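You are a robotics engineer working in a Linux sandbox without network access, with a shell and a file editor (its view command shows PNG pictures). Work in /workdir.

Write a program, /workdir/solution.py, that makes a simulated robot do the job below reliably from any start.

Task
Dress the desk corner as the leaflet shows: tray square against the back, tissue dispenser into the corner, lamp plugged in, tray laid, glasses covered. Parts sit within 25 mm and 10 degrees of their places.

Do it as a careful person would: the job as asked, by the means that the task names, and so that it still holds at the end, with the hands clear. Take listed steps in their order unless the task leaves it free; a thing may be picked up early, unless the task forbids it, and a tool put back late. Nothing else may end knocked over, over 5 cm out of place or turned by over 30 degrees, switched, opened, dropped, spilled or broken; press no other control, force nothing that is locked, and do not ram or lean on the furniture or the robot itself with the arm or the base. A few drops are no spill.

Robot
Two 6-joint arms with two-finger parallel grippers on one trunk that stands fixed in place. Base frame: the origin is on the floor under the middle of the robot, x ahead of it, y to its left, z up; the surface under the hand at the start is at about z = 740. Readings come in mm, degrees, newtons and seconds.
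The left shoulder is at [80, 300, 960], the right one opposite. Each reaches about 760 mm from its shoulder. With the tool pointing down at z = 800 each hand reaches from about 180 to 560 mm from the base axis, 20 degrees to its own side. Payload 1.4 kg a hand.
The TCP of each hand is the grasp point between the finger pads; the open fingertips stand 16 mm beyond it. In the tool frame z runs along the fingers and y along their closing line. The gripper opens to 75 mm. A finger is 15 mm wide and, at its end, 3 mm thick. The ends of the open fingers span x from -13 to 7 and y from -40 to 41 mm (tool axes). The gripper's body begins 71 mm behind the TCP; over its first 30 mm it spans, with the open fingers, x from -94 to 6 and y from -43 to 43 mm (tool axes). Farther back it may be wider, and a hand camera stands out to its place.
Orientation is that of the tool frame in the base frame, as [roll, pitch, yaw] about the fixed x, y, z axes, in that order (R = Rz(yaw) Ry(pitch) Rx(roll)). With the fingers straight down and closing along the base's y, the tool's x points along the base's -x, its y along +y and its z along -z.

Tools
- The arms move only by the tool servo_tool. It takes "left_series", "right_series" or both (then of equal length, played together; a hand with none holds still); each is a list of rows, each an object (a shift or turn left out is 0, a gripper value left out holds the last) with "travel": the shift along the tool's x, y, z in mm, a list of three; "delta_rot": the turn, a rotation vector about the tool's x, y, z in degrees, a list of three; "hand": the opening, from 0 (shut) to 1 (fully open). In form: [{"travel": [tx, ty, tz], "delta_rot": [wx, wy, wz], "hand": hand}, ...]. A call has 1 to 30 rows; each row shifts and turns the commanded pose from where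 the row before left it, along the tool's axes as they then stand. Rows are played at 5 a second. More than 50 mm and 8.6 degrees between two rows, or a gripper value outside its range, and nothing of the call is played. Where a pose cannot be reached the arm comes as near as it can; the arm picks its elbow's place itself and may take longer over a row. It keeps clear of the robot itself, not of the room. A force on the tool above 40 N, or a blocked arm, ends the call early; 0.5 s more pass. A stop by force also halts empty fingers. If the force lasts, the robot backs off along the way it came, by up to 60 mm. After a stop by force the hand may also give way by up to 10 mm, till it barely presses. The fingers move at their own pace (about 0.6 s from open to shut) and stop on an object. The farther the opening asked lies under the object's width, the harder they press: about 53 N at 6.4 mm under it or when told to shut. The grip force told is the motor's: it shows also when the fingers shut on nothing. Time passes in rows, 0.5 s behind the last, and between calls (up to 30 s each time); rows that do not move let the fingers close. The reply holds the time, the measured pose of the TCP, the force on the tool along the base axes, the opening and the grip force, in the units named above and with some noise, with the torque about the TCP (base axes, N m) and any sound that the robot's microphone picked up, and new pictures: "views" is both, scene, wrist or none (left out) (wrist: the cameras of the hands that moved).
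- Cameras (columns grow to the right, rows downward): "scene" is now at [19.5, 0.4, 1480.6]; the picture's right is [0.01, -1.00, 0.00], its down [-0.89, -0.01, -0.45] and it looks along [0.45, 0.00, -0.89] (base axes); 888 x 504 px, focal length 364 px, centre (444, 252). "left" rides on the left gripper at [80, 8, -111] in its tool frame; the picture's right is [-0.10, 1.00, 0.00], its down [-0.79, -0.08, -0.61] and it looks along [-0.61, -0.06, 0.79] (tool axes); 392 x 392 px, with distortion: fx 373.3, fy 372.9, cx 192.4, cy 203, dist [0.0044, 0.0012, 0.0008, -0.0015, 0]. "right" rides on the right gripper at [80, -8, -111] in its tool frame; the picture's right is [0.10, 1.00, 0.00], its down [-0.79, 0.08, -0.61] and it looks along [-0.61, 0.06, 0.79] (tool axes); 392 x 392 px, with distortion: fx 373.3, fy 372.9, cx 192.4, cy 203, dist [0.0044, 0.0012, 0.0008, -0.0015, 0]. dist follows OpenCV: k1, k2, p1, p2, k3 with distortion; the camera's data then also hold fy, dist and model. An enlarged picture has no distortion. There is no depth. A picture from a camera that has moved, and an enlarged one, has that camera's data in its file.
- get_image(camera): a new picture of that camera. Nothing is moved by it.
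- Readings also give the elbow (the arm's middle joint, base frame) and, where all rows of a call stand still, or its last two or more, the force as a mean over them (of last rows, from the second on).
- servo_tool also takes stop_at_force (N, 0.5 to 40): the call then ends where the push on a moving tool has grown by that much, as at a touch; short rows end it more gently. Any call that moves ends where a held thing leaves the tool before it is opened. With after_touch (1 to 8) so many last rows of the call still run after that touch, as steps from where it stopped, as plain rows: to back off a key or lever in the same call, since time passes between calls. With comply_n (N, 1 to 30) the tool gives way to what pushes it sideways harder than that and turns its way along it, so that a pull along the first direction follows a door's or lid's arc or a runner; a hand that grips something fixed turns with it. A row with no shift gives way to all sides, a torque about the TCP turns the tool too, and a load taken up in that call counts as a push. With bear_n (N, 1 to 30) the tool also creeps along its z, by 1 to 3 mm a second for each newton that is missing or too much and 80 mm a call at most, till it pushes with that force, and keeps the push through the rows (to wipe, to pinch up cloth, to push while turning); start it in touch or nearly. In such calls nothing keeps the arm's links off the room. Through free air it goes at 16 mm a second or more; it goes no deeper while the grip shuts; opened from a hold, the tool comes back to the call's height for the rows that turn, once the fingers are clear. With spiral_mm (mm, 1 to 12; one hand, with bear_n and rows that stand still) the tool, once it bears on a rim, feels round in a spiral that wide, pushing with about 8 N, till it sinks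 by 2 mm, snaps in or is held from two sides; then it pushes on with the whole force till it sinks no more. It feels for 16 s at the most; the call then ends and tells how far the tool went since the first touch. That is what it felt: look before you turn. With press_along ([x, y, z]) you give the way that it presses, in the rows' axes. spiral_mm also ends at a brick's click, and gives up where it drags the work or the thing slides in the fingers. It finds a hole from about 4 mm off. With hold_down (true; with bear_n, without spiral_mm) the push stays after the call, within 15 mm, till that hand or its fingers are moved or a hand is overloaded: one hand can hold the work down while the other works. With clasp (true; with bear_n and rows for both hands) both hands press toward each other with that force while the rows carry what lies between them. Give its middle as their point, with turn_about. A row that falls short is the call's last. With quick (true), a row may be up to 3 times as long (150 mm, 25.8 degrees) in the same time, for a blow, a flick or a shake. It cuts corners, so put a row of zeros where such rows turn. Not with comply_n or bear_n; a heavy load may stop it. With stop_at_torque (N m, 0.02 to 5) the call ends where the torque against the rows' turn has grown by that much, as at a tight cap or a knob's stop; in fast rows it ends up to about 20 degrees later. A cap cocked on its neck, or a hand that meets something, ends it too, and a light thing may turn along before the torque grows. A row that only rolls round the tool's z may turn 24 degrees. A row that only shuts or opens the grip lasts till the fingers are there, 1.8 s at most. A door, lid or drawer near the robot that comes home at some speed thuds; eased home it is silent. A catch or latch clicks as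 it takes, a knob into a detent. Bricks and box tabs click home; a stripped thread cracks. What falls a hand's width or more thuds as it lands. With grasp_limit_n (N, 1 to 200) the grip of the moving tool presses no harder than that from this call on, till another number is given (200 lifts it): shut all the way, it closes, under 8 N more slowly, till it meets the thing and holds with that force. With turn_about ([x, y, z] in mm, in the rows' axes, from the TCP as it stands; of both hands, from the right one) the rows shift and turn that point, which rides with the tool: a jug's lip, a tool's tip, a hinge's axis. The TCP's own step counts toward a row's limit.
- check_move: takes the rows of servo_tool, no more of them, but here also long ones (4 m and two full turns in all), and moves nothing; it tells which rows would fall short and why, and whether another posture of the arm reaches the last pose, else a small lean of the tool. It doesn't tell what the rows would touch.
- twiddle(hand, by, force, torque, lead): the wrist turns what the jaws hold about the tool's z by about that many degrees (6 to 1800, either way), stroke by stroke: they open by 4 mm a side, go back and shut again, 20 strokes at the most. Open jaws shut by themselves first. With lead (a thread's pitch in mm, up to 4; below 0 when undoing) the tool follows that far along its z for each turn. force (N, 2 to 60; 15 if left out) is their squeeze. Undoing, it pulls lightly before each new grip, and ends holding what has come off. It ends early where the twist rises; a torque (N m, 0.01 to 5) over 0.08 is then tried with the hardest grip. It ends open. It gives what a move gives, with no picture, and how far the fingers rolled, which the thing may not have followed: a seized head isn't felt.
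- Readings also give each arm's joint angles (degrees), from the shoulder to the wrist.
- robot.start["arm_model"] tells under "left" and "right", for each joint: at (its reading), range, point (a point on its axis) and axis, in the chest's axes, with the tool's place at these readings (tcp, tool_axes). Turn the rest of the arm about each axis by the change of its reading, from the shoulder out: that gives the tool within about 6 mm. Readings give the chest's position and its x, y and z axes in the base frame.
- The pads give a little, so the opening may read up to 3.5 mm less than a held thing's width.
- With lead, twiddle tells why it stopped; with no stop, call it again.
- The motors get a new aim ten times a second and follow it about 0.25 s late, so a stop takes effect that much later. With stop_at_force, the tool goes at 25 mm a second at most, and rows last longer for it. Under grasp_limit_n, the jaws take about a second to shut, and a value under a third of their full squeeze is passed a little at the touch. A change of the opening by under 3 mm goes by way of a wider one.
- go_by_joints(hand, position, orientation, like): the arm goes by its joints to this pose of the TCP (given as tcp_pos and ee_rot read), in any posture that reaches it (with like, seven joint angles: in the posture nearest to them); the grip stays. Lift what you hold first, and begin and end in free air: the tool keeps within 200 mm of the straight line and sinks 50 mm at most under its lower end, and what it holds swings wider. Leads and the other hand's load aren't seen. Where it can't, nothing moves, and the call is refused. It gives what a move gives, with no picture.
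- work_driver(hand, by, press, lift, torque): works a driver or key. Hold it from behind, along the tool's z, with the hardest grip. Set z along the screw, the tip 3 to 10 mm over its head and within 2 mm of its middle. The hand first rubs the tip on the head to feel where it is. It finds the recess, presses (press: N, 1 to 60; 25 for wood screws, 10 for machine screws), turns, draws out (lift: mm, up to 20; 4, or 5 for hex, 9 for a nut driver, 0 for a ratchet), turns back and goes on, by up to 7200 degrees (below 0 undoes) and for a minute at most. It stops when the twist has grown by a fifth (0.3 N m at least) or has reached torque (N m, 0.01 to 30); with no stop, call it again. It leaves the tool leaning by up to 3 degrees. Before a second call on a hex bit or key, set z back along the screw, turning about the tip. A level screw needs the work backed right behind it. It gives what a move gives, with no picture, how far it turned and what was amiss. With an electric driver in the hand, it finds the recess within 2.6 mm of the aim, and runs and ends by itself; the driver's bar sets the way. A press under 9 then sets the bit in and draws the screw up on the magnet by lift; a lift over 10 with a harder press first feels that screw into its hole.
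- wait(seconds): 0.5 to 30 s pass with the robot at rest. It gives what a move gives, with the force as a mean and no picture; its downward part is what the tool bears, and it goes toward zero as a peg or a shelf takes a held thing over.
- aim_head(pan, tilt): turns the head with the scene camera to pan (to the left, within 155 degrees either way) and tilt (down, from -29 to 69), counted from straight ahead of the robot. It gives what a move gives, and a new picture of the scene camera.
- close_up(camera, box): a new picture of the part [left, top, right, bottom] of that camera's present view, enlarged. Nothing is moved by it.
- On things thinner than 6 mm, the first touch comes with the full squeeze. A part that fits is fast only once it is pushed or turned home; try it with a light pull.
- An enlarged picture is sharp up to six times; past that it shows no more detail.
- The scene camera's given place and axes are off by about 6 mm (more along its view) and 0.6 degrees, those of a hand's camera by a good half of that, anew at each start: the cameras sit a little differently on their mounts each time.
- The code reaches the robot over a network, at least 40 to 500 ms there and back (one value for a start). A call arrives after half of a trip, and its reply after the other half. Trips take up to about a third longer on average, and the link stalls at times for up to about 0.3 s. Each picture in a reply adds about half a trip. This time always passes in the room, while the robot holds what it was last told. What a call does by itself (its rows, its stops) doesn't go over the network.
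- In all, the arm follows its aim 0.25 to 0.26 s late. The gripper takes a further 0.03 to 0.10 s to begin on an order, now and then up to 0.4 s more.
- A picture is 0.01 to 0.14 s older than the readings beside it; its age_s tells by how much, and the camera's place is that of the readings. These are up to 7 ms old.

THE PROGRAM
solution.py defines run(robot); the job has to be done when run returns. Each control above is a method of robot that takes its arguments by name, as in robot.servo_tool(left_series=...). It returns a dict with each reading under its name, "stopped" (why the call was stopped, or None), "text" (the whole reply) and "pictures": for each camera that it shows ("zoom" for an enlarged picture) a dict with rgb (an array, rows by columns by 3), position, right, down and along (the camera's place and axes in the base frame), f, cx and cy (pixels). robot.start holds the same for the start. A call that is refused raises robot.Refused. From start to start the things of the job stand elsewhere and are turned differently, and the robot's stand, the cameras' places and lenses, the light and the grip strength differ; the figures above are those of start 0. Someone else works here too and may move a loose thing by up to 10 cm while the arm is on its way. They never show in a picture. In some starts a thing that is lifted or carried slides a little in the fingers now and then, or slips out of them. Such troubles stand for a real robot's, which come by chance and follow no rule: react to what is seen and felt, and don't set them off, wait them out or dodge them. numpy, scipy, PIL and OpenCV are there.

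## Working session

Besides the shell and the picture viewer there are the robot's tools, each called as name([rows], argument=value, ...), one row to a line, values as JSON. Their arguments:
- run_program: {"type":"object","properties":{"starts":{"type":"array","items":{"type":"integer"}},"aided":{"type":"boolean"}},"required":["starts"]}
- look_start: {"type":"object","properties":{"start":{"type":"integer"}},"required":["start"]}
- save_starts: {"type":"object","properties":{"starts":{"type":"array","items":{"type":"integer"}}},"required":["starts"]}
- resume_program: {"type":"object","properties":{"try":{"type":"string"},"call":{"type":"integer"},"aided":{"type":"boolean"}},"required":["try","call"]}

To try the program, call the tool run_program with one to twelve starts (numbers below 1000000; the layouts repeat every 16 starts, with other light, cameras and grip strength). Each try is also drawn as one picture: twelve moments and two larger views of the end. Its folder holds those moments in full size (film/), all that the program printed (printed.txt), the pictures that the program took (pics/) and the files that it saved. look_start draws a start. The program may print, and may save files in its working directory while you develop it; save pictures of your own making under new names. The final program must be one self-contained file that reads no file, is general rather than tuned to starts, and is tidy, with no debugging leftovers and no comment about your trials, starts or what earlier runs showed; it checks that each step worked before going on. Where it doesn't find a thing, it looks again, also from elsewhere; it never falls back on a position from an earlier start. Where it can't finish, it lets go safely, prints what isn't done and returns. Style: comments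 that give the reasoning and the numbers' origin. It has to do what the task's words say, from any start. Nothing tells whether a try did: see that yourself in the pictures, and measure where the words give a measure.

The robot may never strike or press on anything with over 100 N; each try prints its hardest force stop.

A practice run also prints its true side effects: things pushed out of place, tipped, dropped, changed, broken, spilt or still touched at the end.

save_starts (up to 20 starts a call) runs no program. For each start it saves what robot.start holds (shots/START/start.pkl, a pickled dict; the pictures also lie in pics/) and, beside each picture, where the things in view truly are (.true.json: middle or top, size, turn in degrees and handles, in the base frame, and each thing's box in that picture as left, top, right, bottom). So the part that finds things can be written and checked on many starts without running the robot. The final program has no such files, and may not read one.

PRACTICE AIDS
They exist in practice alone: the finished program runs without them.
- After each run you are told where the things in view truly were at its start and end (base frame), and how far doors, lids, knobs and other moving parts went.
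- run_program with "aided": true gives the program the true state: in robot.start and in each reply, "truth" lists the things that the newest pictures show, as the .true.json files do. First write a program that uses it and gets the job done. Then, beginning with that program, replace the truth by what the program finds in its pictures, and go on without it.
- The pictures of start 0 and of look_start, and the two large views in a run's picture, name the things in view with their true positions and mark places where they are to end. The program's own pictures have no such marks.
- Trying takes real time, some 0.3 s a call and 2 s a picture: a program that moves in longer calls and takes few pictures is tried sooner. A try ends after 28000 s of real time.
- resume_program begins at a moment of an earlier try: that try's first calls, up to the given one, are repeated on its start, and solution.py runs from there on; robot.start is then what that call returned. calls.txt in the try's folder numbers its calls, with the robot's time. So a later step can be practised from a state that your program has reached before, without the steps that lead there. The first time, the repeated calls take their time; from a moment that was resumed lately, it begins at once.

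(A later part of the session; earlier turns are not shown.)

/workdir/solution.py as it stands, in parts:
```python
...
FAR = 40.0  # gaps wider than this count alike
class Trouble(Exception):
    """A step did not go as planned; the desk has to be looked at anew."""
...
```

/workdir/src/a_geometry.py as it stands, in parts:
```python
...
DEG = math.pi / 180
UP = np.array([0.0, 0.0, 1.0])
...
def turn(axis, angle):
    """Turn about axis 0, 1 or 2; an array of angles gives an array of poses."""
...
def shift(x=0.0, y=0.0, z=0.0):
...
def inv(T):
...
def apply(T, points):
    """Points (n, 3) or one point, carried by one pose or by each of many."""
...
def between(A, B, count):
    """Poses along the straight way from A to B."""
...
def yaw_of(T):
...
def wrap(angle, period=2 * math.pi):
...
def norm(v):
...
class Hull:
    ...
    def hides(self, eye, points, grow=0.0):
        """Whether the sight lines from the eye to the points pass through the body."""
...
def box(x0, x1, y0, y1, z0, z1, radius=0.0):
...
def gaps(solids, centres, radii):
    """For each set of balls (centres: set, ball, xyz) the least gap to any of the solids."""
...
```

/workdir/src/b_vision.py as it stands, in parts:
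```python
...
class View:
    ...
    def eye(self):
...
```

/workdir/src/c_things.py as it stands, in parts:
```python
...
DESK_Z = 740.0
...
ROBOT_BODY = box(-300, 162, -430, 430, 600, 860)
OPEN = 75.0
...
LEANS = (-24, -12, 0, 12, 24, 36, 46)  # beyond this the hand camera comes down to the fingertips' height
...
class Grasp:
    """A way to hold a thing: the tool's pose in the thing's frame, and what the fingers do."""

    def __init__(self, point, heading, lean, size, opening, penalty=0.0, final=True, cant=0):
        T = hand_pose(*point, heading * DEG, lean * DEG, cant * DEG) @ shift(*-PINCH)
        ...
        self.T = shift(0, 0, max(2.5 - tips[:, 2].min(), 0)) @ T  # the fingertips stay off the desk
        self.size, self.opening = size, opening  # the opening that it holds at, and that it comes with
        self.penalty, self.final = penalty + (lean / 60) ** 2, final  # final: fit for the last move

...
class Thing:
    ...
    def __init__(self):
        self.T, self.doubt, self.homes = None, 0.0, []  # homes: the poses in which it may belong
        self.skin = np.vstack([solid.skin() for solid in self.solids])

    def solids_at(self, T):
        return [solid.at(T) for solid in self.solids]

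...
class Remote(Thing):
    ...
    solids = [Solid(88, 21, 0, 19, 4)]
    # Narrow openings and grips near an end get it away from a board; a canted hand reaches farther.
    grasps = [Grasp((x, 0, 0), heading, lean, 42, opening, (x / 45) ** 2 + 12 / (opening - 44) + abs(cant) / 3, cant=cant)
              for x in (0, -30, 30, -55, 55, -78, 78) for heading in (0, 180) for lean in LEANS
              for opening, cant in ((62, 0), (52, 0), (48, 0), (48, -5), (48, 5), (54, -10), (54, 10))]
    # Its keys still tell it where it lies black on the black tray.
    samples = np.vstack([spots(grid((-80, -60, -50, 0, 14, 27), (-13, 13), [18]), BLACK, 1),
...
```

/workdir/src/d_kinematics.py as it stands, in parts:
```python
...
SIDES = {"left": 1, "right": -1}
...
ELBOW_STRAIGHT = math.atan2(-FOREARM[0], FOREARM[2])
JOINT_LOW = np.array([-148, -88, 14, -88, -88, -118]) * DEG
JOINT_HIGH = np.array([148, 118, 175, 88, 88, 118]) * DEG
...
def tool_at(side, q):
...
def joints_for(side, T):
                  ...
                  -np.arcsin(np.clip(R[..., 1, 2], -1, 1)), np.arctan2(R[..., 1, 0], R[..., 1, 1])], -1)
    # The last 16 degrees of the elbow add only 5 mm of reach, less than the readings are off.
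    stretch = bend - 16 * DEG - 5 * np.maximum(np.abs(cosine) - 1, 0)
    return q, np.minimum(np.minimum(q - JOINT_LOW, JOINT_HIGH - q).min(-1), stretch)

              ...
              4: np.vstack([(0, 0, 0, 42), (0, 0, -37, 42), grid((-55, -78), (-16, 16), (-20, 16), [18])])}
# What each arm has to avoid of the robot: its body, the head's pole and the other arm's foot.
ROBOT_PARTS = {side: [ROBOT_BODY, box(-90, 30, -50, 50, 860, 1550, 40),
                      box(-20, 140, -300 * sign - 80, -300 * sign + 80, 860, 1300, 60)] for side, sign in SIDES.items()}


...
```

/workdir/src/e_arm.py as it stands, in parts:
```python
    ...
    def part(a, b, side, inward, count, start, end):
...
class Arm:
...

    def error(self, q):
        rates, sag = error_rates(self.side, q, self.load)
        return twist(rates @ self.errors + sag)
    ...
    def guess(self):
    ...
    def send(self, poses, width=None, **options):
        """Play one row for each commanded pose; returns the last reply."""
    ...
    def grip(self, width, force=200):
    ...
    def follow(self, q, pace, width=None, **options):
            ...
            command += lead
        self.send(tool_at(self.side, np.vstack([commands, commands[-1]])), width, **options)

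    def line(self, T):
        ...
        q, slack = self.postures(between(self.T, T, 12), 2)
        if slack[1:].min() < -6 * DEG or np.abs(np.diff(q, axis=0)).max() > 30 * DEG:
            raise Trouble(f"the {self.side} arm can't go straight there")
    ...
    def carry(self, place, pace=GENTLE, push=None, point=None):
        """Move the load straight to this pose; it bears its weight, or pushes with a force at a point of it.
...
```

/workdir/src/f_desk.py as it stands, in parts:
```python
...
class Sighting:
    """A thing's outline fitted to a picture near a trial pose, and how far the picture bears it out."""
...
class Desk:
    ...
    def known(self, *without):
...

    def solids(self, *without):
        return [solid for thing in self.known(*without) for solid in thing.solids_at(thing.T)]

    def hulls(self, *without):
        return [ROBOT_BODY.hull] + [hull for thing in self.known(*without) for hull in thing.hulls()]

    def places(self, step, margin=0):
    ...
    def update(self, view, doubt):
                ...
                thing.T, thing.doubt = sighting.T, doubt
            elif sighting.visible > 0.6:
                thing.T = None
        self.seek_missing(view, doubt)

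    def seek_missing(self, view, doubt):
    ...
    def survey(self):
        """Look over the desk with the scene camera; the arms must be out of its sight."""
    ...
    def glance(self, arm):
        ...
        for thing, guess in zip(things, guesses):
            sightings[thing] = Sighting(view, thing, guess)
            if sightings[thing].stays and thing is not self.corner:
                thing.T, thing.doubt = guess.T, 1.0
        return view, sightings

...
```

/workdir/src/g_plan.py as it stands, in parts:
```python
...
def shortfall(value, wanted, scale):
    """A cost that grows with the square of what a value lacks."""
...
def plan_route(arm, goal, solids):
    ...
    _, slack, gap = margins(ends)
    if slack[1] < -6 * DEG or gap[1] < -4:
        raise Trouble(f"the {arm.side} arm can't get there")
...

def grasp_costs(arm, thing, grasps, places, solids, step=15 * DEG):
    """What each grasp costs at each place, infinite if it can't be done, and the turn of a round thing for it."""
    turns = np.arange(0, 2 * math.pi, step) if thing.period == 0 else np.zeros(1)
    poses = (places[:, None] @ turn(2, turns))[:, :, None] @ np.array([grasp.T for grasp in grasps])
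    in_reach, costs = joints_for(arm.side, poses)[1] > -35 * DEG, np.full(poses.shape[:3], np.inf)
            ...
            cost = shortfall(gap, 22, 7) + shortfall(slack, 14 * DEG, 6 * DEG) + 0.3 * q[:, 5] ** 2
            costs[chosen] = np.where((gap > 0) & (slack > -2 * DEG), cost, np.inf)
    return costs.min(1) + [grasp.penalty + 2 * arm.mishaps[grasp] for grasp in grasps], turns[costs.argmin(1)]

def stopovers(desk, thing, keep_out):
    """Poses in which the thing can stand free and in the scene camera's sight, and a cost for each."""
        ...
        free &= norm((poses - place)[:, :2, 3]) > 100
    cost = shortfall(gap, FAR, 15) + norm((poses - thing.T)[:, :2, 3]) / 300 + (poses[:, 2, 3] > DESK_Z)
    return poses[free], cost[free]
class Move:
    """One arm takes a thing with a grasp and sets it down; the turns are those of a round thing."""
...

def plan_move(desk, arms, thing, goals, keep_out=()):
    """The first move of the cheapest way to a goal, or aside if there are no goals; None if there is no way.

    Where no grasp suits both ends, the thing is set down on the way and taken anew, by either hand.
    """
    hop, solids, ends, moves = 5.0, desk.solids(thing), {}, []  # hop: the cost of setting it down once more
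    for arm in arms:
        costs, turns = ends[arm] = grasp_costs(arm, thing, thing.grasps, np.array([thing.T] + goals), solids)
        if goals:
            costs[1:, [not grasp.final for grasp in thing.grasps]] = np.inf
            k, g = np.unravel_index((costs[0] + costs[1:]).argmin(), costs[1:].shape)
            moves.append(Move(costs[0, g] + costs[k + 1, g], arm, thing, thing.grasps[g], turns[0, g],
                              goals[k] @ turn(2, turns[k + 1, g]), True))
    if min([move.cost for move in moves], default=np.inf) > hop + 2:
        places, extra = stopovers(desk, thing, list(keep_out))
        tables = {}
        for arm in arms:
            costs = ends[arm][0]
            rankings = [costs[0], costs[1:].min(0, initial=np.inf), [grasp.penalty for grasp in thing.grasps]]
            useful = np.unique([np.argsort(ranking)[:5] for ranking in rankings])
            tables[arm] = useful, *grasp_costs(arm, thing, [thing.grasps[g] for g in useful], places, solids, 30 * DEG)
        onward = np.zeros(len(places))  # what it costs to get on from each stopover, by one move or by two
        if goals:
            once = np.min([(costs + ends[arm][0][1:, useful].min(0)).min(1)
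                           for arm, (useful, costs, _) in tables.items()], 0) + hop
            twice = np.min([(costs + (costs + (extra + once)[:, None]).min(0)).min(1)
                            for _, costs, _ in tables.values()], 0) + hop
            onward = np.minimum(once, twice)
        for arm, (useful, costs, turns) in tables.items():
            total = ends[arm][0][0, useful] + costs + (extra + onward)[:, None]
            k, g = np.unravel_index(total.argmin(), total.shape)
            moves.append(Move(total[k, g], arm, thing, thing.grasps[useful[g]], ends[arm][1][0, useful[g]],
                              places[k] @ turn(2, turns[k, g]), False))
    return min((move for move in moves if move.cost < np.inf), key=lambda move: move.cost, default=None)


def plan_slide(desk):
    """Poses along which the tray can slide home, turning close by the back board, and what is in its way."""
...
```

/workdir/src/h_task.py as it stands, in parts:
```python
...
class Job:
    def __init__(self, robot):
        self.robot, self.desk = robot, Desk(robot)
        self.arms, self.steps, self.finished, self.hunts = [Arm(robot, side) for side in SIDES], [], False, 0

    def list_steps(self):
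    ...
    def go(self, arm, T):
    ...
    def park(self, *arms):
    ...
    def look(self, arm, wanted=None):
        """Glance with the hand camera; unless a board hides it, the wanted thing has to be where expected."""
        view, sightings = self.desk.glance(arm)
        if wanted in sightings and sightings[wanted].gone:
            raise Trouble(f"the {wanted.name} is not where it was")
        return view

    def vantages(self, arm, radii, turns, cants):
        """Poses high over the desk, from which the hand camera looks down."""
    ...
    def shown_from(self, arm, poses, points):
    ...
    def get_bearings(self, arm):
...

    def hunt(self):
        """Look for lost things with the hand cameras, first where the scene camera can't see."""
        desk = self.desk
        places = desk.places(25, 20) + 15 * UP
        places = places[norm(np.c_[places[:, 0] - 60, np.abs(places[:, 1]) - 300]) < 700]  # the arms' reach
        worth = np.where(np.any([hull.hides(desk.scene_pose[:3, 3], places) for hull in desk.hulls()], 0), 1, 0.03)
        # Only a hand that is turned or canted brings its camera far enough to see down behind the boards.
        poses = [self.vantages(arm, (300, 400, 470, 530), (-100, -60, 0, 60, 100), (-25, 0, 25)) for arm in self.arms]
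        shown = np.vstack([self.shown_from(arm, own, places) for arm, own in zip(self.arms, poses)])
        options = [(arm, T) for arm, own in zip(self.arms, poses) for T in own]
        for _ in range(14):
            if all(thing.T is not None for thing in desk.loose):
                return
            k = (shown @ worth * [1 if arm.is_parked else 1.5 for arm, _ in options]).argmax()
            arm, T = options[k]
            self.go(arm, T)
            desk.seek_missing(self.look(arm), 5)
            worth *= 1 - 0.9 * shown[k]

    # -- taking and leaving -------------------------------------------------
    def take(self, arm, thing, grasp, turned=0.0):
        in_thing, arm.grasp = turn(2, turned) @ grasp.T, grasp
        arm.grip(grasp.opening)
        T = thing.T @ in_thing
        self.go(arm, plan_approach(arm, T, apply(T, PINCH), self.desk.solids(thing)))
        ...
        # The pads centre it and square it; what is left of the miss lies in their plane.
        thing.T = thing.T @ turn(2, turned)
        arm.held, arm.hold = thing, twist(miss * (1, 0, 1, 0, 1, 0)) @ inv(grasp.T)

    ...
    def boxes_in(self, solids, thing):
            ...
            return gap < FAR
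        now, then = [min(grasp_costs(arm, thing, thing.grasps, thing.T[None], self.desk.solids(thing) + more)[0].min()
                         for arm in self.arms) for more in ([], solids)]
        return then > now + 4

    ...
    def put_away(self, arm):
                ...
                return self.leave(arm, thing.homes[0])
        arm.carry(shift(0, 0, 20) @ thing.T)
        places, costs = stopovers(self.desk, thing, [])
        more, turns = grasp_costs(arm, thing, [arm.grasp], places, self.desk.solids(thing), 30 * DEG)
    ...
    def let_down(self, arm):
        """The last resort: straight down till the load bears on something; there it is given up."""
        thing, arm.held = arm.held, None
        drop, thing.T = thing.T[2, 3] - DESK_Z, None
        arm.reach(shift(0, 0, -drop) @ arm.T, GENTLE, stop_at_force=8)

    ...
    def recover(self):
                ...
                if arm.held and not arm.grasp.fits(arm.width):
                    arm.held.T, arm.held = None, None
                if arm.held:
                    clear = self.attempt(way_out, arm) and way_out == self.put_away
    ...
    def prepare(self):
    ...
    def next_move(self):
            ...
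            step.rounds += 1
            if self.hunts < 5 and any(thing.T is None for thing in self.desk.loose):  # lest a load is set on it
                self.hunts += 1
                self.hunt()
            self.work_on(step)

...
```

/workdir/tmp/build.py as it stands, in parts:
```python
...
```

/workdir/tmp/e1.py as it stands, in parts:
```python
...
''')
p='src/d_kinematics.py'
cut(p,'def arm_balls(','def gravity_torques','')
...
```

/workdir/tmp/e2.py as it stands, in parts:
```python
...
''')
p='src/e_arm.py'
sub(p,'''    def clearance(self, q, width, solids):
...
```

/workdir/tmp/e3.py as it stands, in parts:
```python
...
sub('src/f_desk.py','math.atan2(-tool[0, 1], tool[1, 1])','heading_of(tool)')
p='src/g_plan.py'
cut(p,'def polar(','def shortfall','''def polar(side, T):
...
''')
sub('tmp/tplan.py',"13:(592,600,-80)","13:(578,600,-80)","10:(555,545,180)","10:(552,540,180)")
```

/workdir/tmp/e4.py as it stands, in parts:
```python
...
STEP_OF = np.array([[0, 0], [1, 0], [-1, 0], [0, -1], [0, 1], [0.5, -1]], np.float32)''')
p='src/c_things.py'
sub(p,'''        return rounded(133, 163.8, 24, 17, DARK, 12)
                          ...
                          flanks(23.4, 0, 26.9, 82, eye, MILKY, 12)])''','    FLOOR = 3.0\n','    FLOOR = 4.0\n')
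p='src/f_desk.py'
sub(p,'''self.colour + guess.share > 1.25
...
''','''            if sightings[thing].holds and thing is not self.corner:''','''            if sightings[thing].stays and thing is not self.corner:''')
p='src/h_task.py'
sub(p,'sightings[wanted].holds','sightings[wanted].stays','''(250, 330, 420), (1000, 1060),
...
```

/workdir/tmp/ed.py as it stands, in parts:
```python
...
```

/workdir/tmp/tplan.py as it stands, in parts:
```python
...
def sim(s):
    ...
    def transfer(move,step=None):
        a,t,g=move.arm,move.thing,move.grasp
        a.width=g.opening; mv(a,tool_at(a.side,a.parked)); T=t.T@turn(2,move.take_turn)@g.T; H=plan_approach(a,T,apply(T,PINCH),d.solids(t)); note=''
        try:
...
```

View /workdir/tmp/a.png

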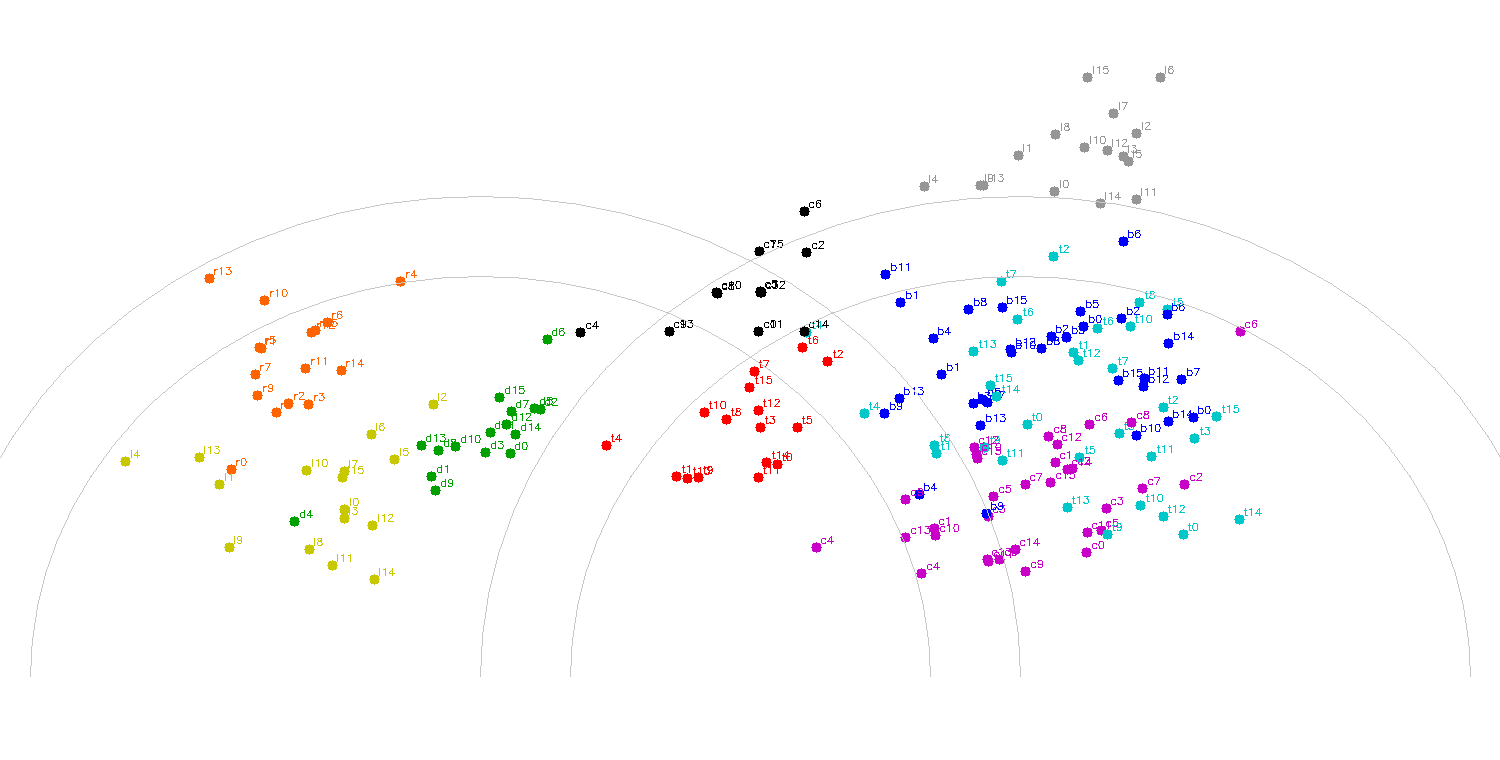

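```bash
cd /workdir; cp -r src tmp/src_027; cat > tmp/p.py <<'E'
from ed import *
sub('src/d_kinematics.py',
'''    # The last 16 degrees of the elbow add only 5 mm of reach, less than the readings are off.
    stretch = bend - 16 * DEG - 5 * np.maximum(np.abs(cosine) - 1, 0)
''','''    # The last 10 degrees of the elbow add only 2 mm of reach, less than the readings are off.
    stretch = 0.7 * (bend - 10 * DEG) - 4 * np.maximum(np.abs(cosine) - 1, 0)
''',
'''ROBOT_PARTS = {side: [ROBOT_BODY, box(-90, 30, -50, 50, 860, 1550, 40),
                      box(-20, 140, -300 * sign - 80, -300 * sign + 80, 860, 1300, 60)] for side, sign in SIDES.items()}
''','''PARKED_BULK = {sign: box(-20, 140, 300 * sign - 80, 300 * sign + 80, 860, 1300, 60) for sign in SIDES.values()}
ROBOT_PARTS = {side: [ROBOT_BODY, box(-90, 30, -50, 50, 860, 1550, 40), PARKED_BULK[-sign]]
               for side, sign in SIDES.items()}
''',
"the head's pole and the other arm's foot.","the head's pole and the other arm, parked.",
"JOINT_LOW = np","SPARE = 2 * DEG  # kept clear of each joint's true limit\nJOINT_LOW = np")
sub('src/e_arm.py',
'''        self.send(tool_at(self.side, np.vstack([commands, commands[-1]])), width, **options)
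''','''        commands = np.clip(commands, JOINT_LOW - 0.7 * SPARE, JOINT_HIGH + 0.7 * SPARE)
        self.send(tool_at(self.side, np.vstack([commands, commands[-1]])), width, **options)
''',
"if slack[1:].min() < -6 * DEG or","if slack[1:].min() < -2 * SPARE or")
sub('src/g_plan.py',"if slack[1] < -6 * DEG or","if slack[1] < -2 * SPARE or",
"(gap > 0) & (slack > -2 * DEG)","(gap > 0) & (slack > 0.5 * DEG)")
sub('src/c_things.py',
'''        self.T, self.doubt, self.homes = None, 0.0, []  # homes: the poses in which it may belong
''','''        self.T, self.doubt, self.homes = None, 0.0, []  # homes: the poses in which it may belong
        self.lost_at = None
''',
'''    def solids_at(self, T):
''','''    def lose(self):
        self.lost_at, self.T = self.T[:3, 3], None

    def solids_at(self, T):
''')
sub('src/f_desk.py',
'''        return [ROBOT_BODY.hull] + [hull for thing in self.known(*without) for hull in thing.hulls()]
''','''        robot = [part.hull for part in (ROBOT_BODY, *PARKED_BULK.values())]
        return robot + [hull for thing in self.known(*without) for hull in thing.hulls()]
''',
'''            elif sighting.visible > 0.6:
                thing.T = None
''','''            elif sighting.visible > 0.6:
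                thing.lose()
''',
'''            sightings[thing] = Sighting(view, thing, guess)
            if sightings[thing].stays and thing is not self.corner:
                thing.T, thing.doubt = guess.T, 1.0
''','''            sighting = Sighting(view, thing, guess)
            if sighting.gone:  # it may only be a little farther off than was thought
                loosely = self.sighting(view, thing, thing.T, 10)
                sighting = loosely if loosely.holds else sighting
            if sighting.stays and thing is not self.corner:
                thing.T, thing.doubt = sighting.T, 1.0
            sightings[thing] = sighting
''')
sub('src/h_task.py',
'''        if wanted in sightings and sightings[wanted].gone:
''','''        if wanted in sightings and sightings[wanted].gone:
            wanted.lose()
            self.desk.seek_missing(view, 5)
''',
"        arm.carry(shift(0, 0, 20) @ thing.T)\n","        self.attempt(arm.carry, shift(0, 0, 20) @ thing.T)\n",
'''        thing, arm.held = arm.held, None
        drop, thing.T = thing.T[2, 3] - DESK_Z, None
''','''        drop = arm.held.T[2, 3] - DESK_Z
        arm.forget_load()
''',
'''                    arm.held.T, arm.held = None, None
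''','''                    arm.forget_load()
''',
'''        self.arms, self.steps, self.finished, self.hunts = [Arm(robot, side) for side in SIDES], [], False, 0
''','''        self.arms, self.steps, self.finished = [Arm(robot, side) for side in SIDES], [], False
        self.looks_left, self.unsearched = 70, 1.0  # for lost things: how many looks, and what they have left open
''',
'''            if self.hunts < 5 and any(thing.T is None for thing in self.desk.loose):  # lest a load is set on it
                self.hunts += 1
                self.hunt()
''','''            if self.desk.missing():  # all of them, lest a load is set on one
                self.hunt()
''')
cut('src/h_task.py','    def hunt(self):','    # -- taking and leaving','''    def hunt(self):
        """Look for lost things with the hand cameras, first where they were and where the scene camera can't see."""
        desk = self.desk
        places = desk.places(25, 20) + 15 * UP
        worth = np.where(np.any([hull.hides(desk.scene_pose[:3, 3], places) for hull in desk.hulls()], 0), 1, 0.03)
        for thing in desk.missing():
            if thing.lost_at is not None:  # it may have been moved by 100 mm
                worth *= 1 + 30 * np.exp(-(norm((places - thing.lost_at)[:, :2]) / 100) ** 2)
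        worth *= norm(np.c_[places[:, 0] - 60, np.abs(places[:, 1]) - 300]) < 700  # the arms' reach
        # Only a hand that is turned or canted brings its camera far enough to see down behind the boards.
        poses = [self.vantages(arm, (300, 400, 470, 530), (-100, -60, 0, 60, 100), (-25, 0, 25)) for arm in self.arms]
        shown = np.vstack([self.shown_from(arm, own, places) for arm, own in zip(self.arms, poses)])
        options = [(arm, T) for arm, own in zip(self.arms, poses) for T in own]
        for _ in range(min(14, self.looks_left)):
            k = (shown @ (worth * self.unsearched) * [1 if arm.is_parked else 1.5 for arm, _ in options]).argmax()
            arm, T = options[k]
            self.looks_left, self.unsearched = self.looks_left - 1, self.unsearched * (1 - 0.9 * shown[k])
            self.go(arm, T)
            desk.seek_missing(self.look(arm), 5)
            if not desk.missing():
                self.unsearched = 1.0
                return

''')
sub('src/f_desk.py',
'''    def solids(self, *without):
''','''    def missing(self):
        return [thing for thing in self.loose if thing.T is None]

    def solids(self, *without):
''')
sub('src/e_arm.py',
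'''    def error(self, q):
''','''    def forget_load(self):
        self.held.lose()
        self.held = None

    def error(self, q):
''')
E
PYTHONPATH=tmp python3 tmp/p.py; cat tmp/x4.py; cat tmp/x0.py; cat > tmp/x5.py <<'E'
def _run(robot):
    job=Job(robot); job.prepare(); arm=job.arms[0]; job.get_bearings(arm); d=job.desk; t=d.remote
    for x,skew,lean,cant,force in [(0,30,12,0,30),(-55,-30,24,0,30),(-70,30,24,0,30),(-70,-30,36,0,30),(-70,30,24,10,30),(-70,-30,24,-10,30),(-70,30,0,0,200),(-70,-35,12,0,8)]:
        job.park(arm); d.survey()
        if t.T is None: job.hunt()
        gs=[Grasp((x*s,0,0),h+skew,lean,42,OPEN,cant=cant) for h,s in((0,1),(180,-1))]
        c=grasp_costs(arm,t,gs,t.T[None],d.solids(t))[0][0]
        if c.min()==np.inf: print('no',x,skew,lean,cant); continue
        t.squeeze=force; y0=yaw_of(t.T)
        job.attempt(job.take,arm,t,gs[c.argmin()])
        w=arm.width; arm.held=None; arm.grip(0,200); w2=arm.width
        job.draw_back(arm); job.park(arm); d.survey()
        print(x,skew,lean,cant,force,'width',w,w2,'turned',None if t.T is None else round(wrap(yaw_of(t.T)-y0)/DEG))
E
python3 tmp/build.py tmp/dev.py tmp/x5.py
```

```text
def _run(robot):
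    job=Job(robot); job.prepare()
    for a in job.arms: job.get_bearings(a)
    job.park(*job.arms); job.desk.survey(); t=_tm.process_time()
    g=job.go
    def go(a,T):
        print('DEV go',a.side,polar(a.side,T)*(57,1,1,57,57,57),_tm.process_time()-t); g(a,T)
    job.go=go
    job.hunt(); print(job.desk.remote.T)
def _restore(robot,path):
    G=_pk.load(open(path,'rb')); r=robot.wait(seconds=.5); robot.start=r
    job=Job(robot); d=job.desk
    for t,(n,T,doubt) in zip([d.corner,d.leaflet]+d.loose,G['state']): t.T,t.doubt=T,doubt
    d.wood=G['wood']; a=[a for a in job.arms if a.side==G['arm']['side']][0]
    a.__dict__.update(G['arm'])
    if a.held is not None: a.held=d.loose[a.held]; a.grasp=a.held.grasps[a.grasp]
    job.list_steps()
    return job,a
```

run_program(starts=[0,7], aided=true)

```text
start 0: the program ran to its end; ended at 435 s after 234 calls; force stops 0; side effects: none; picture: runs/028_start0/film.png
truly, at the start (base frame, mm): guest tray middle [341.0, -30.0, 749.0], turned -98.0 degrees; tissue dispenser middle [357.0, 266.0, 769.0], turned -20.0 degrees; mini water bottle middle [403.0, -491.0, 808.0], turned 53.0 degrees; small tumbler middle [394.0, -308.0, 781.0], turned 101.0 degrees; glass cover middle [225.0, -278.0, 748.0], turned 73.0 degrees; mini water bottle middle [516.0, -370.0, 808.0], turned 84.0 degrees; small tumbler middle [257.0, -481.0, 781.0], turned -46.0 degrees; glass cover middle [234.0, -375.0, 748.0], turned 99.0 degrees; television handset middle [337.0, 576.0, 749.0], turned 86.0 degrees; plug-in lamp middle [289.0, 449.0, 771.0], turned -121.0 degrees; leaflet middle [683.0, -339.0, 873.0], turned -82.0 degrees
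truly, at the end (base frame, mm): guest tray middle [341.0, -30.0, 749.0], turned -98.0 degrees; tissue dispenser middle [357.0, 266.0, 769.0], turned -20.0 degrees; mini water bottle middle [403.0, -491.0, 808.0], turned 53.0 degrees; small tumbler middle [394.0, -308.0, 781.0], turned 101.0 degrees; glass cover middle [225.0, -278.0, 748.0], turned 73.0 degrees; mini water bottle middle [516.0, -370.0, 808.0], turned 84.0 degrees; small tumbler middle [257.0, -481.0, 781.0], turned -46.0 degrees; glass cover middle [234.0, -375.0, 748.0], turned 99.0 degrees; television handset middle [411.0, 554.0, 749.0], turned 87.0 degrees; plug-in lamp middle [289.0, 449.0, 771.0], turned -121.0 degrees
0 30 12 0 30 width 43.4 41.9 turned 27
-55 -30 24 0 30 width 42.4 42.1 turned -26
-70 30 24 0 30 width 43.2 41.9 turned 27
-70 -30 36 0 30 width 45.2 42.4 turned -23
-70 30 24 10 30 width 43.9 43.4 turned 23
-70 -30 24 -10 30 width 43.7 42.9 turned -24
-70 30 0 0 200 width 41.6 41.6 turned 29
-70 -35 12 0 8 width 45.5 41.6 turned -32
calls 234 cpu 34

start 7: the program ran to its end; ended at 368 s after 225 calls; force stops 0; side effects: none; picture: runs/028_start7/film.png
truly, at the start (base frame, mm): guest tray middle [461.0, -4.0, 749.0], turned -86.0 degrees; tissue dispenser middle [410.0, 266.0, 769.0], turned -6.0 degrees; mini water bottle middle [422.0, -263.0, 808.0], turned -46.0 degrees; small tumbler middle [572.0, -278.0, 781.0], turned -147.0 degrees; glass cover middle [320.0, -305.0, 748.0], turned -116.0 degrees; mini water bottle middle [450.0, -479.0, 808.0], turned -89.0 degrees; small tumbler middle [464.0, -402.0, 781.0], turned -76.0 degrees; glass cover middle [315.0, -436.0, 748.0], turned 176.0 degrees; television handset middle [456.0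, 549.0, 749.0], turned -76.0 degrees; plug-in lamp middle [337.0, 451.0, 771.0], turned -90.0 degrees
truly, at the end (base frame, mm): guest tray middle [461.0, -4.0, 749.0], turned -86.0 degrees; tissue dispenser middle [410.0, 266.0, 769.0], turned -6.0 degrees; mini water bottle middle [422.0, -263.0, 808.0], turned -46.0 degrees; small tumbler middle [572.0, -278.0, 781.0], turned -147.0 degrees; glass cover middle [320.0, -305.0, 748.0], turned -116.0 degrees; mini water bottle middle [450.0, -479.0, 808.0], turned -89.0 degrees; small tumbler middle [464.0, -402.0, 781.0], turned -76.0 degrees; glass cover middle [315.0, -436.0, 748.0], turned 176.0 degrees; television handset middle [530.0, 556.0, 749.0], turned -80.0 degrees; plug-in lamp middle [337.0, 451.0, 771.0], turned -90.0 degrees
0 30 12 0 30 width 43.3 43.0 turned 25
-55 -30 24 0 30 width 43.4 41.9 turned -27
-70 30 24 0 30 width 45.9 42.6 turned 25
-70 -30 36 0 30 width 44.5 42.6 turned -25
-70 30 24 10 30 width 44.0 43.4 turned 24
-70 -30 24 -10 30 width 42.8 42.6 turned -26
-70 30 0 0 200 width 41.9 41.9 turned 28
the remote was not caught
-70 -35 12 0 8 width 46.2 43.0 turned -28
calls 225 cpu 30
```

```bash
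cd /workdir; cat > tmp/p.py <<'E'
from ed import *
sub('src/c_things.py',
"penalty=0.0, final=True, cant=0):","penalty=0.0, final=True, cant=0, skew=0):",
'''        self.size, self.opening = size, opening  #''','''        # Jaws that come at the thing askew swing it round the grip as they shut.
        self.skew, self.swing = skew, shift(*point) @ turn(2, skew * DEG) @ inv(shift(*point))
        self.size, self.opening = size, opening  #''',
'''    # Narrow openings and grips near an end get it away from a board; a canted hand reaches farther.
    grasps = [Grasp((x, 0, 0), heading, lean, 42, opening, (x / 45) ** 2 + 12 / (opening - 44) + abs(cant) / 3, cant=cant)
              for x in (0, -30, 30, -55, 55, -78, 78) for heading in (0, 180) for lean in LEANS
              for opening, cant in ((62, 0), (52, 0), (48, 0), (48, -5), (48, 5), (54, -10), (54, 10))]
''','''    # Narrow openings and grips near an end get it away from a board; a canted or skewed hand reaches farther.
    # At a skew of 30 degrees the open jaws still clear it by 7 mm.
    squeeze = 200
    grasps = ([Grasp((x, 0, 0), heading, lean, 42, opening, (x / 45) ** 2 + 12 / (opening - 44) + abs(cant) / 3,
                     cant=cant)
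               for x in (0, -30, 30, -55, 55, -78, 78) for heading in (0, 180) for lean in LEANS
               for opening, cant in ((62, 0), (52, 0), (48, 0), (48, -5), (48, 5))]
              + [Grasp((x, 0, 0), heading, lean, 42, OPEN, 5 + (x / 45) ** 2 + abs(cant) / 3, cant=cant, skew=skew)
                 for x in (0, -68, 68) for heading in (0, 180) for lean in LEANS[2:6]
                 for cant in (0, -10, 10) for skew in (-30, 30)])
''')
sub('src/g_plan.py',
'''def grasp_costs(arm, thing, grasps, places, solids, step=15 * DEG):
''','''def grasp_costs(arm, thing, grasps, places, solids, step=15 * DEG, swings=np.eye(4)):
''',
'''[:, :, None] @ np.array([grasp.T for grasp in grasps])''','''[:, :, None] @ (swings @ np.array([grasp.T for grasp in grasps]))''',
'''def stopovers(desk''','''def take_costs(arm, thing, solids):
    """The same for all grasps of the thing where it lies; one that swings it needs room for that."""
    swings = np.array([grasp.swing for grasp in thing.grasps])
    costs, turns = grasp_costs(arm, thing, thing.grasps, thing.T[None], solids, swings=swings)
    askew = np.flatnonzero([grasp.skew for grasp in thing.grasps])
    for g in askew[costs[0, askew] < np.inf]:
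        way = between(thing.T, thing.T @ swings[g], 4)[1:]
        costs[0, g] += np.inf if gaps(solids, apply(way, thing.skin), 0).min() < 5 else 0
    return costs[0], turns[0]


def stopovers(desk''')
cut('src/g_plan.py','def plan_move(','def plan_slide','''def plan_move(desk, arms, thing, goals, keep_out=()):
    """The first move of the cheapest way to a goal, or aside if there are no goals; None if there is no way.

    Where no grasp suits both ends, the thing is set down on the way and taken anew, by either hand.
    """
    def best_move(arm, chosen, places, costs, turns, final):
        total = takes[arm][0][chosen] + costs
        k, g = np.unravel_index(total.argmin(), total.shape)
        return Move(total[k, g], arm, thing, thing.grasps[chosen[g]], takes[arm][1][chosen[g]],
                    places[k] @ turn(2, turns[k, g]), final)

    hop, solids = 5.0, desk.solids(thing)  # hop: the cost of setting it down once more
    takes, arrivals, moves = {arm: take_costs(arm, thing, solids) for arm in arms}, {}, []
    for arm in arms if goals else ():
        costs, turns = grasp_costs(arm, thing, thing.grasps, np.array(goals), solids)
        costs[:, [not grasp.final for grasp in thing.grasps]] = np.inf
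        arrivals[arm] = costs.min(0)
        moves.append(best_move(arm, np.arange(len(thing.grasps)), goals, costs, turns, True))
    if min([move.cost for move in moves], default=np.inf) > hop + 2:
        (places, extra), tables = stopovers(desk, thing, list(keep_out)), {}
        for arm in arms:
            penalties = [grasp.penalty for grasp in thing.grasps]
            rankings = [takes[arm][0], arrivals.get(arm, penalties), penalties]
            useful = np.unique([np.argsort(ranking)[:5] for ranking in rankings])
            tables[arm] = useful, *grasp_costs(arm, thing, [thing.grasps[g] for g in useful], places, solids, 30 * DEG)
        if goals:  # add what it costs to get on from each stopover, by one move or by two
            once = np.min([(costs + arrivals[arm][useful]).min(1) for arm, (useful, costs, _) in tables.items()], 0)
            twice = np.min([(costs + (costs + (extra + once + hop)[:, None]).min(0)).min(1)
                            for _, costs, _ in tables.values()], 0)
            extra = extra + np.minimum(once, twice) + hop
        moves += [best_move(arm, useful, places, costs + extra[:, None], turns, False)
                  for arm, (useful, costs, turns) in tables.items()]
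    return min((move for move in moves if move.cost < np.inf), key=lambda move: move.cost, default=None)


''')
sub('src/h_task.py',
'''        in_thing, arm.grasp = turn(2, turned) @ grasp.T, grasp
''','''        swing, arm.grasp = turn(2, turned) @ grasp.swing, grasp
        in_thing = swing @ grasp.T
''',
"        thing.T = thing.T @ turn(2, turned)\n","        thing.T = thing.T @ swing\n",
'''        now, then = [min(grasp_costs(arm, thing, thing.grasps, thing.T[None], self.desk.solids(thing) + more)[0].min()
                         for arm in self.arms) for more in ([], solids)]
''','''        now, then = [min(take_costs(arm, thing, self.desk.solids(thing) + more)[0].min() for arm in self.arms)
                     for more in ([], solids)]
''')
sub('tmp/tplan.py','T=t.T@turn(2,move.take_turn)@g.T','T=t.T@turn(2,move.take_turn)@g.swing@g.T')
E
PYTHONPATH=tmp python3 tmp/p.py; cd tmp; (python3 tplan.py 0 1 2 3 4 5 6 7 > o1.txt &  python3 tplan.py 8 9 10 11 12 13 14 15 > o2.txt; wait); cat o1.txt o2.txt | cut -c1-700
```

```text
0 17s R:tray[  1. 160.] n31 c0 | L:tis g8 c3^39 | L:lam g13 c8^134 | R:bot g5 c1^130 | R:bot g4 c1^92 | L(375,555):rem g40 c10^40 | L:rem g15 c2^223 | R:tum g3 c0^80 | R:tum g3 c0^48 | R:cov g1 c4^166 | R:cov g1 c4^125
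1 16s L:tray[ -1. 160.] n31 c5 | L:tis g8 c3^39 | L:lam g13 c8^124 | L:bot g6 c1^84 | R:bot g5 c1^86 | L(420,654):rem g405 c22^206 | L:rem g15 c2^223 | R:tum g4 c0^114 | R:tum g2 c0^48 | L:cov g4 c4^125 | R:cov g2 c3^126
2 16s L:tray[-129.   -1.] n31 c0 | L(339,367):lam g5 c1^42 | L:tis g8 c3^41 | L:lam g13 c10^107 | R:bot g5 c1^53 | R:bot g4 c1^56 | L:rem g20 c2^225 | R:tum g3 c0^81 | R:tum g5 c1^59 | R:cov g3 c4^129 | R:cov g2 c3^126
3 16s R:tray[129.  -1.] n31 c0 | L:tis g8 c4^53 | L:lam g13 c8^105 | R:bot g5 c1^141 | R:bot g4 c1^51 | L:rem g15 c2^224 | R:tum g3 c0^82 | R:tum g3 c0^49 | R:cov g3 c4^129 | R:cov g2 c3^126
4 17s L:tray[-129.   -3.] n31 c1 | L:tis g8 c4^49 | L:lam g13 c8^146 | L:bot g4 c1^48 | R:bot g5 c1^138 | L:rem g441 c28^239 | L:tum g4 c0^55 | R:tum g2 c1^58 | L:cov g2 c4^124 | R:cov g0 c4^128
5 17s L:tray[129.  47.] n21 c8 | L:tray[-129.   -1.] n31 c0 | L(335,463):lam g5 c1^40 | L:tis g8 c3^58 | L:lam g12 c8^104 | R:bot g5 c1^144 | R:bot g4 c1^51 | L:rem g15 c2^224 | R:tum g3 c0^80 | R:tum g3 c0^87 | R:cov g4 c4^130 | R:cov g2 c4^126
6 16s R:tray[129.  -1.] n31 c0 | L:tis g9 c4^43 | L(345,279):lam g2 c13^39 | R:lam g13 c8^64 | R:bot g6 c1^144 | R:bot g5 c1^60 | L(345,144):rem g50 c10^87 | R:rem g20 c2^83 | R:tum g4 c0^83 | R:tum g3 c0^51 | R:cov g4 c4^131 | R:cov g3 c4^128
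7 15s L:tray[-129.   -1.] n31 c0 | L:tis g8 c3^48 | L:lam g12 c8^147 | R:bot g6 c1^54 | R:bot g4 c1^81 | L:rem g15 c2^224 | R:tum g4 c0^82 | R:tum g4 c1^57 | R:cov g4 c4^131 | R:cov g2 c3^127
8 17s R:tray[129.  -1.] n31 c0 | L:tis g2 c3^44 | L:lam g12 c9^102 | R:bot g6 c1^122 | R:bot g5 c1^57 | L(289,511):rem g140 c11^198 | L:rem g15 c2^145 | R:tum g4 c0^80 | R:tum g3 c0^87 | R:cov g4 c4^131 | R:cov g2 c3^126
9 21s L(420,699):tis g4 c2^210 | R:tray[-129.    4.] n20 c7 | L:tray[   1. -160.] n31 c0 | L:tis g4 c4^210 | L:lam g13 c8^104 | L:bot g5 c1^59 | R:bot g4 c1^80 | L(420,654):rem g401 c24^190 | L:rem g15 c2^224 | R:tum g4 c0^82 | R:tum g2 c0^48 | L:cov g4 c4^125 | R:cov g0 c4^126
10 17s R:tray[129.  -1.] n31 c0 | L:tis g8 c3^44 | L:lam g12 c12^153 | R:bot g6 c1^227 | R:bot g4 c1^52 | L(424,647):rem g55 c10^45 | L:rem g15 c3^216 | R:tum g4 c0^81 | R:tum g2 c0^53 | R:cov g4 c4^131 | R:cov g2 c4^126
11 18s L:tray[   1. -160.] n31 c0 | L:tis g8 c3^57 | L(285,510):lam g1 c13^39 | L:lam g13 c8^230 | R:bot g5 c1^121 | R:bot g12 c4^237 | L(465,600):rem g55 c10^43 | L:rem g15 c3^216 | R:tum g3 c0^80 | R:tum g3 c0^48 | R:cov g3 c4^129 | R:cov g1 c4^125
12 18s R:tray[129.  -1.] n31 c0 | L:tis g8 c3^58 | L(334,507):lam g2 c13^39 | L:lam g13 c8^149 | R:bot g5 c1^53 | R:bot g4 c1^80 | L:rem g305 c7^216 | R:tum g3 c0^66 | R:tum g3 c0^53 | R:cov g3 c4^129 | R:cov g2 c3^126
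13 15s L:tray[   1. -160.] n31 c0 | L:tis g8 c4^39 | L:lam g13 c8^125 | L:bot g5 c1^55 | R:bot g4 c1^51 | L(420,654):rem g582 c37^50 | L:rem g80 c7^213 | R:tum g4 c0^81 | R:tum g2 c0^48 | L:cov g3 c4^125 | R:cov g1 c4^126
14 18s R:tray[129. -48.] n31 c2 | L:tis g3 c4^136 | L(330,504):lam g1 c13^40 | L:lam g13 c8^231 | R:bot g4 c1^53 | R:bot g4 c1^66 | L:rem g20 c3^231 | R:tum g2 c0^78 | R:tum g4 c0^54 | R:cov g2 c3^127 | R:cov g1 c4^124
15 11s L:tray[-129.   -1.] n31 c0 | L:tis g2 c3^48 | L:lam g13 c9^116 | R:bot g6 c1^118 | R:bot g4 c1^57 | L:rem g25 c3^223 | R:tum g4 c0^120 | R:tum g3 c0^50 | R:cov g4 c4^131 | R:cov g2 c3^127
```

```bash
cd /workdir; grep -c "take_costs" src/g_plan.py src/h_task.py; cat > tmp/p.py <<'E'
from ed import *
sub('src/g_plan.py',
'''    cost = shortfall(gap, FAR, 15) + norm(''','''    if not free.any():
        raise Trouble(f"there is no free place for the {thing.name}")
    cost = shortfall(gap, FAR, 15) + norm(''')
E
PYTHONPATH=tmp python3 tmp/p.py; python3 tmp/build.py tmp/dev.py; wc -l solution.py
```

```text
src/g_plan.py:2
src/h_task.py:1
2039 solution.py
```

run_program(starts=[4,9,13], aided=true)

```text
start 4: the program ran to its end; ended at 957 s after 433 calls; force stops 0; side effects: none; picture: runs/029_start4/film.png
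truly, at the start (base frame, mm): guest tray middle [369.0, 161.0, 749.0], turned -88.0 degrees; tissue dispenser middle [274.0, 507.0, 769.0], turned 172.0 degrees; mini water bottle middle [308.0, -186.0, 808.0], turned 62.0 degrees; small tumbler middle [509.0, -61.0, 781.0], turned -14.0 degrees; glass cover middle [241.0, -72.0, 748.0], turned -87.0 degrees; mini water bottle middle [503.0, -201.0, 808.0], turned -132.0 degrees; small tumbler middle [409.0, -125.0, 781.0], turned -47.0 degrees; glass cover middle [209.0, -188.0, 748.0], turned -4.0 degrees; plug-in lamp middle [350.0, 695.0, 771.0], turned -88.0 degrees; leaflet middle [691.0, -192.0, 873.0], turned -93.0 degrees
truly, at the end (base frame, mm): guest tray middle [375.0, 182.0, 749.0], turned -90.0 degrees; tissue dispenser middle [396.0, 526.0, 769.0], turned 180.0 degrees; mini water bottle middle [449.0, 295.0, 812.0], turned 126.0 degrees; small tumbler middle [329.0, 87.0, 785.0], turned 142.0 degrees; glass cover middle [330.0, 295.0, 820.0], turned 10.0 degrees; mini water bottle middle [450.0, 87.0, 812.0], turned -124.0 degrees; small tumbler middle [332.0, 295.0, 785.0], turned 2.0 degrees; glass cover middle [330.0, 87.0, 820.0], turned 133.0 degrees; television handset middle [359.0, 190.0, 753.0], turned -90.0 degrees; plug-in lamp middle [488.0, 190.0, 824.0], turned -90.0 degrees
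the left arm stopped: stopped in row 6 (left hand): the arm was blocked; the commanded pose is now the measured one
row 1 steps farther than a row can; nothing moved
The desk corner is dressed.
calls 433 cpu 70

start 9: the program ran to its end; ended at 1335 s after 597 calls; force stops 0; side effects: none; picture: runs/029_start9/film.png
truly, at the start (base frame, mm): guest tray middle [328.0, 58.0, 749.0], turned 8.0 degrees; tissue dispenser middle [312.0, 349.0, 769.0], turned 38.0 degrees; mini water bottle middle [283.0, -262.0, 808.0], turned -1.0 degrees; small tumbler middle [365.0, -261.0, 781.0], turned 97.0 degrees; glass cover middle [300.0, -172.0, 748.0], turned -126.0 degrees; mini water bottle middle [408.0, -149.0, 808.0], turned 120.0 degrees; small tumbler middle [256.0, -397.0, 781.0], turned -66.0 degrees; glass cover middle [210.0, -306.0, 748.0], turned -177.0 degrees; television handset middle [431.0, 547.0, 749.0], turned 102.0 degrees; plug-in lamp middle [242.0, 578.0, 771.0], turned -108.0 degrees
truly, at the end (base frame, mm): guest tray middle [377.0, 85.0, 749.0], turned 90.0 degrees; tissue dispenser middle [396.0, 425.0, 769.0], turned 0.0 degrees; mini water bottle middle [446.0, -14.0, 812.0], turned 119.0 degrees; small tumbler middle [332.0, 196.0, 785.0], turned 149.0 degrees; glass cover middle [331.0, 196.0, 820.0], turned -94.0 degrees; mini water bottle middle [448.0, 193.0, 812.0], turned 157.0 degrees; small tumbler middle [331.0, -16.0, 785.0], turned 39.0 degrees; glass cover middle [331.0, -16.0, 820.0], turned -58.0 degrees; television handset middle [356.0, 91.0, 753.0], turned -90.0 degrees; plug-in lamp middle [488.0, 90.0, 825.0], turned -90.0 degrees
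the lamp is not where it was
the right arm stopped: out of reach
the remote is not where it was
the left arm stopped: stopped in row 30 (left hand): the held thing left the tool; the commanded pose is now the measured one
the remote is not where it was
the left arm stopped: out of reach
the left arm stopped: out of reach
the left arm stopped: out of reach
The desk corner is dressed.
calls 597 cpu 100

start 13: the program ran to its end; ended at 886 s after 440 calls; force stops 0; side effects: none; picture: runs/029_start13/film.png
truly, at the start (base frame, mm): guest tray middle [327.0, 69.0, 749.0], turned -95.0 degrees; tissue dispenser middle [368.0, 365.0, 769.0], turned -12.0 degrees; mini water bottle middle [426.0, -165.0, 808.0], turned -67.0 degrees; small tumbler middle [291.0, -353.0, 781.0], turned 57.0 degrees; glass cover middle [253.0, -173.0, 748.0], turned 26.0 degrees; mini water bottle middle [393.0, -256.0, 808.0], turned 119.0 degrees; small tumbler middle [486.0, -249.0, 781.0], turned -92.0 degrees; glass cover middle [225.0, -264.0, 748.0], turned -90.0 degrees; plug-in lamp middle [355.0, 612.0, 771.0], turned -89.0 degrees; leaflet middle [692.0, -260.0, 873.0], turned -82.0 degrees
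truly, at the end (base frame, mm): guest tray middle [376.0, 81.0, 749.0], turned -90.0 degrees; tissue dispenser middle [394.0, 426.0, 769.0], turned 0.0 degrees; mini water bottle middle [448.0, 194.0, 812.0], turned -30.0 degrees; small tumbler middle [331.0, -16.0, 785.0], turned 123.0 degrees; glass cover middle [331.0, 199.0, 820.0], turned 77.0 degrees; mini water bottle middle [449.0, -15.0, 812.0], turned 108.0 degrees; small tumbler middle [332.0, 198.0, 785.0], turned -35.0 degrees; glass cover middle [331.0, -16.0, 820.0], turned 7.0 degrees; television handset middle [358.0, 91.0, 753.0], turned -90.0 degrees; plug-in lamp middle [488.0, 90.0, 825.0], turned -90.0 degrees
The desk corner is dressed.
calls 440 cpu 69
```

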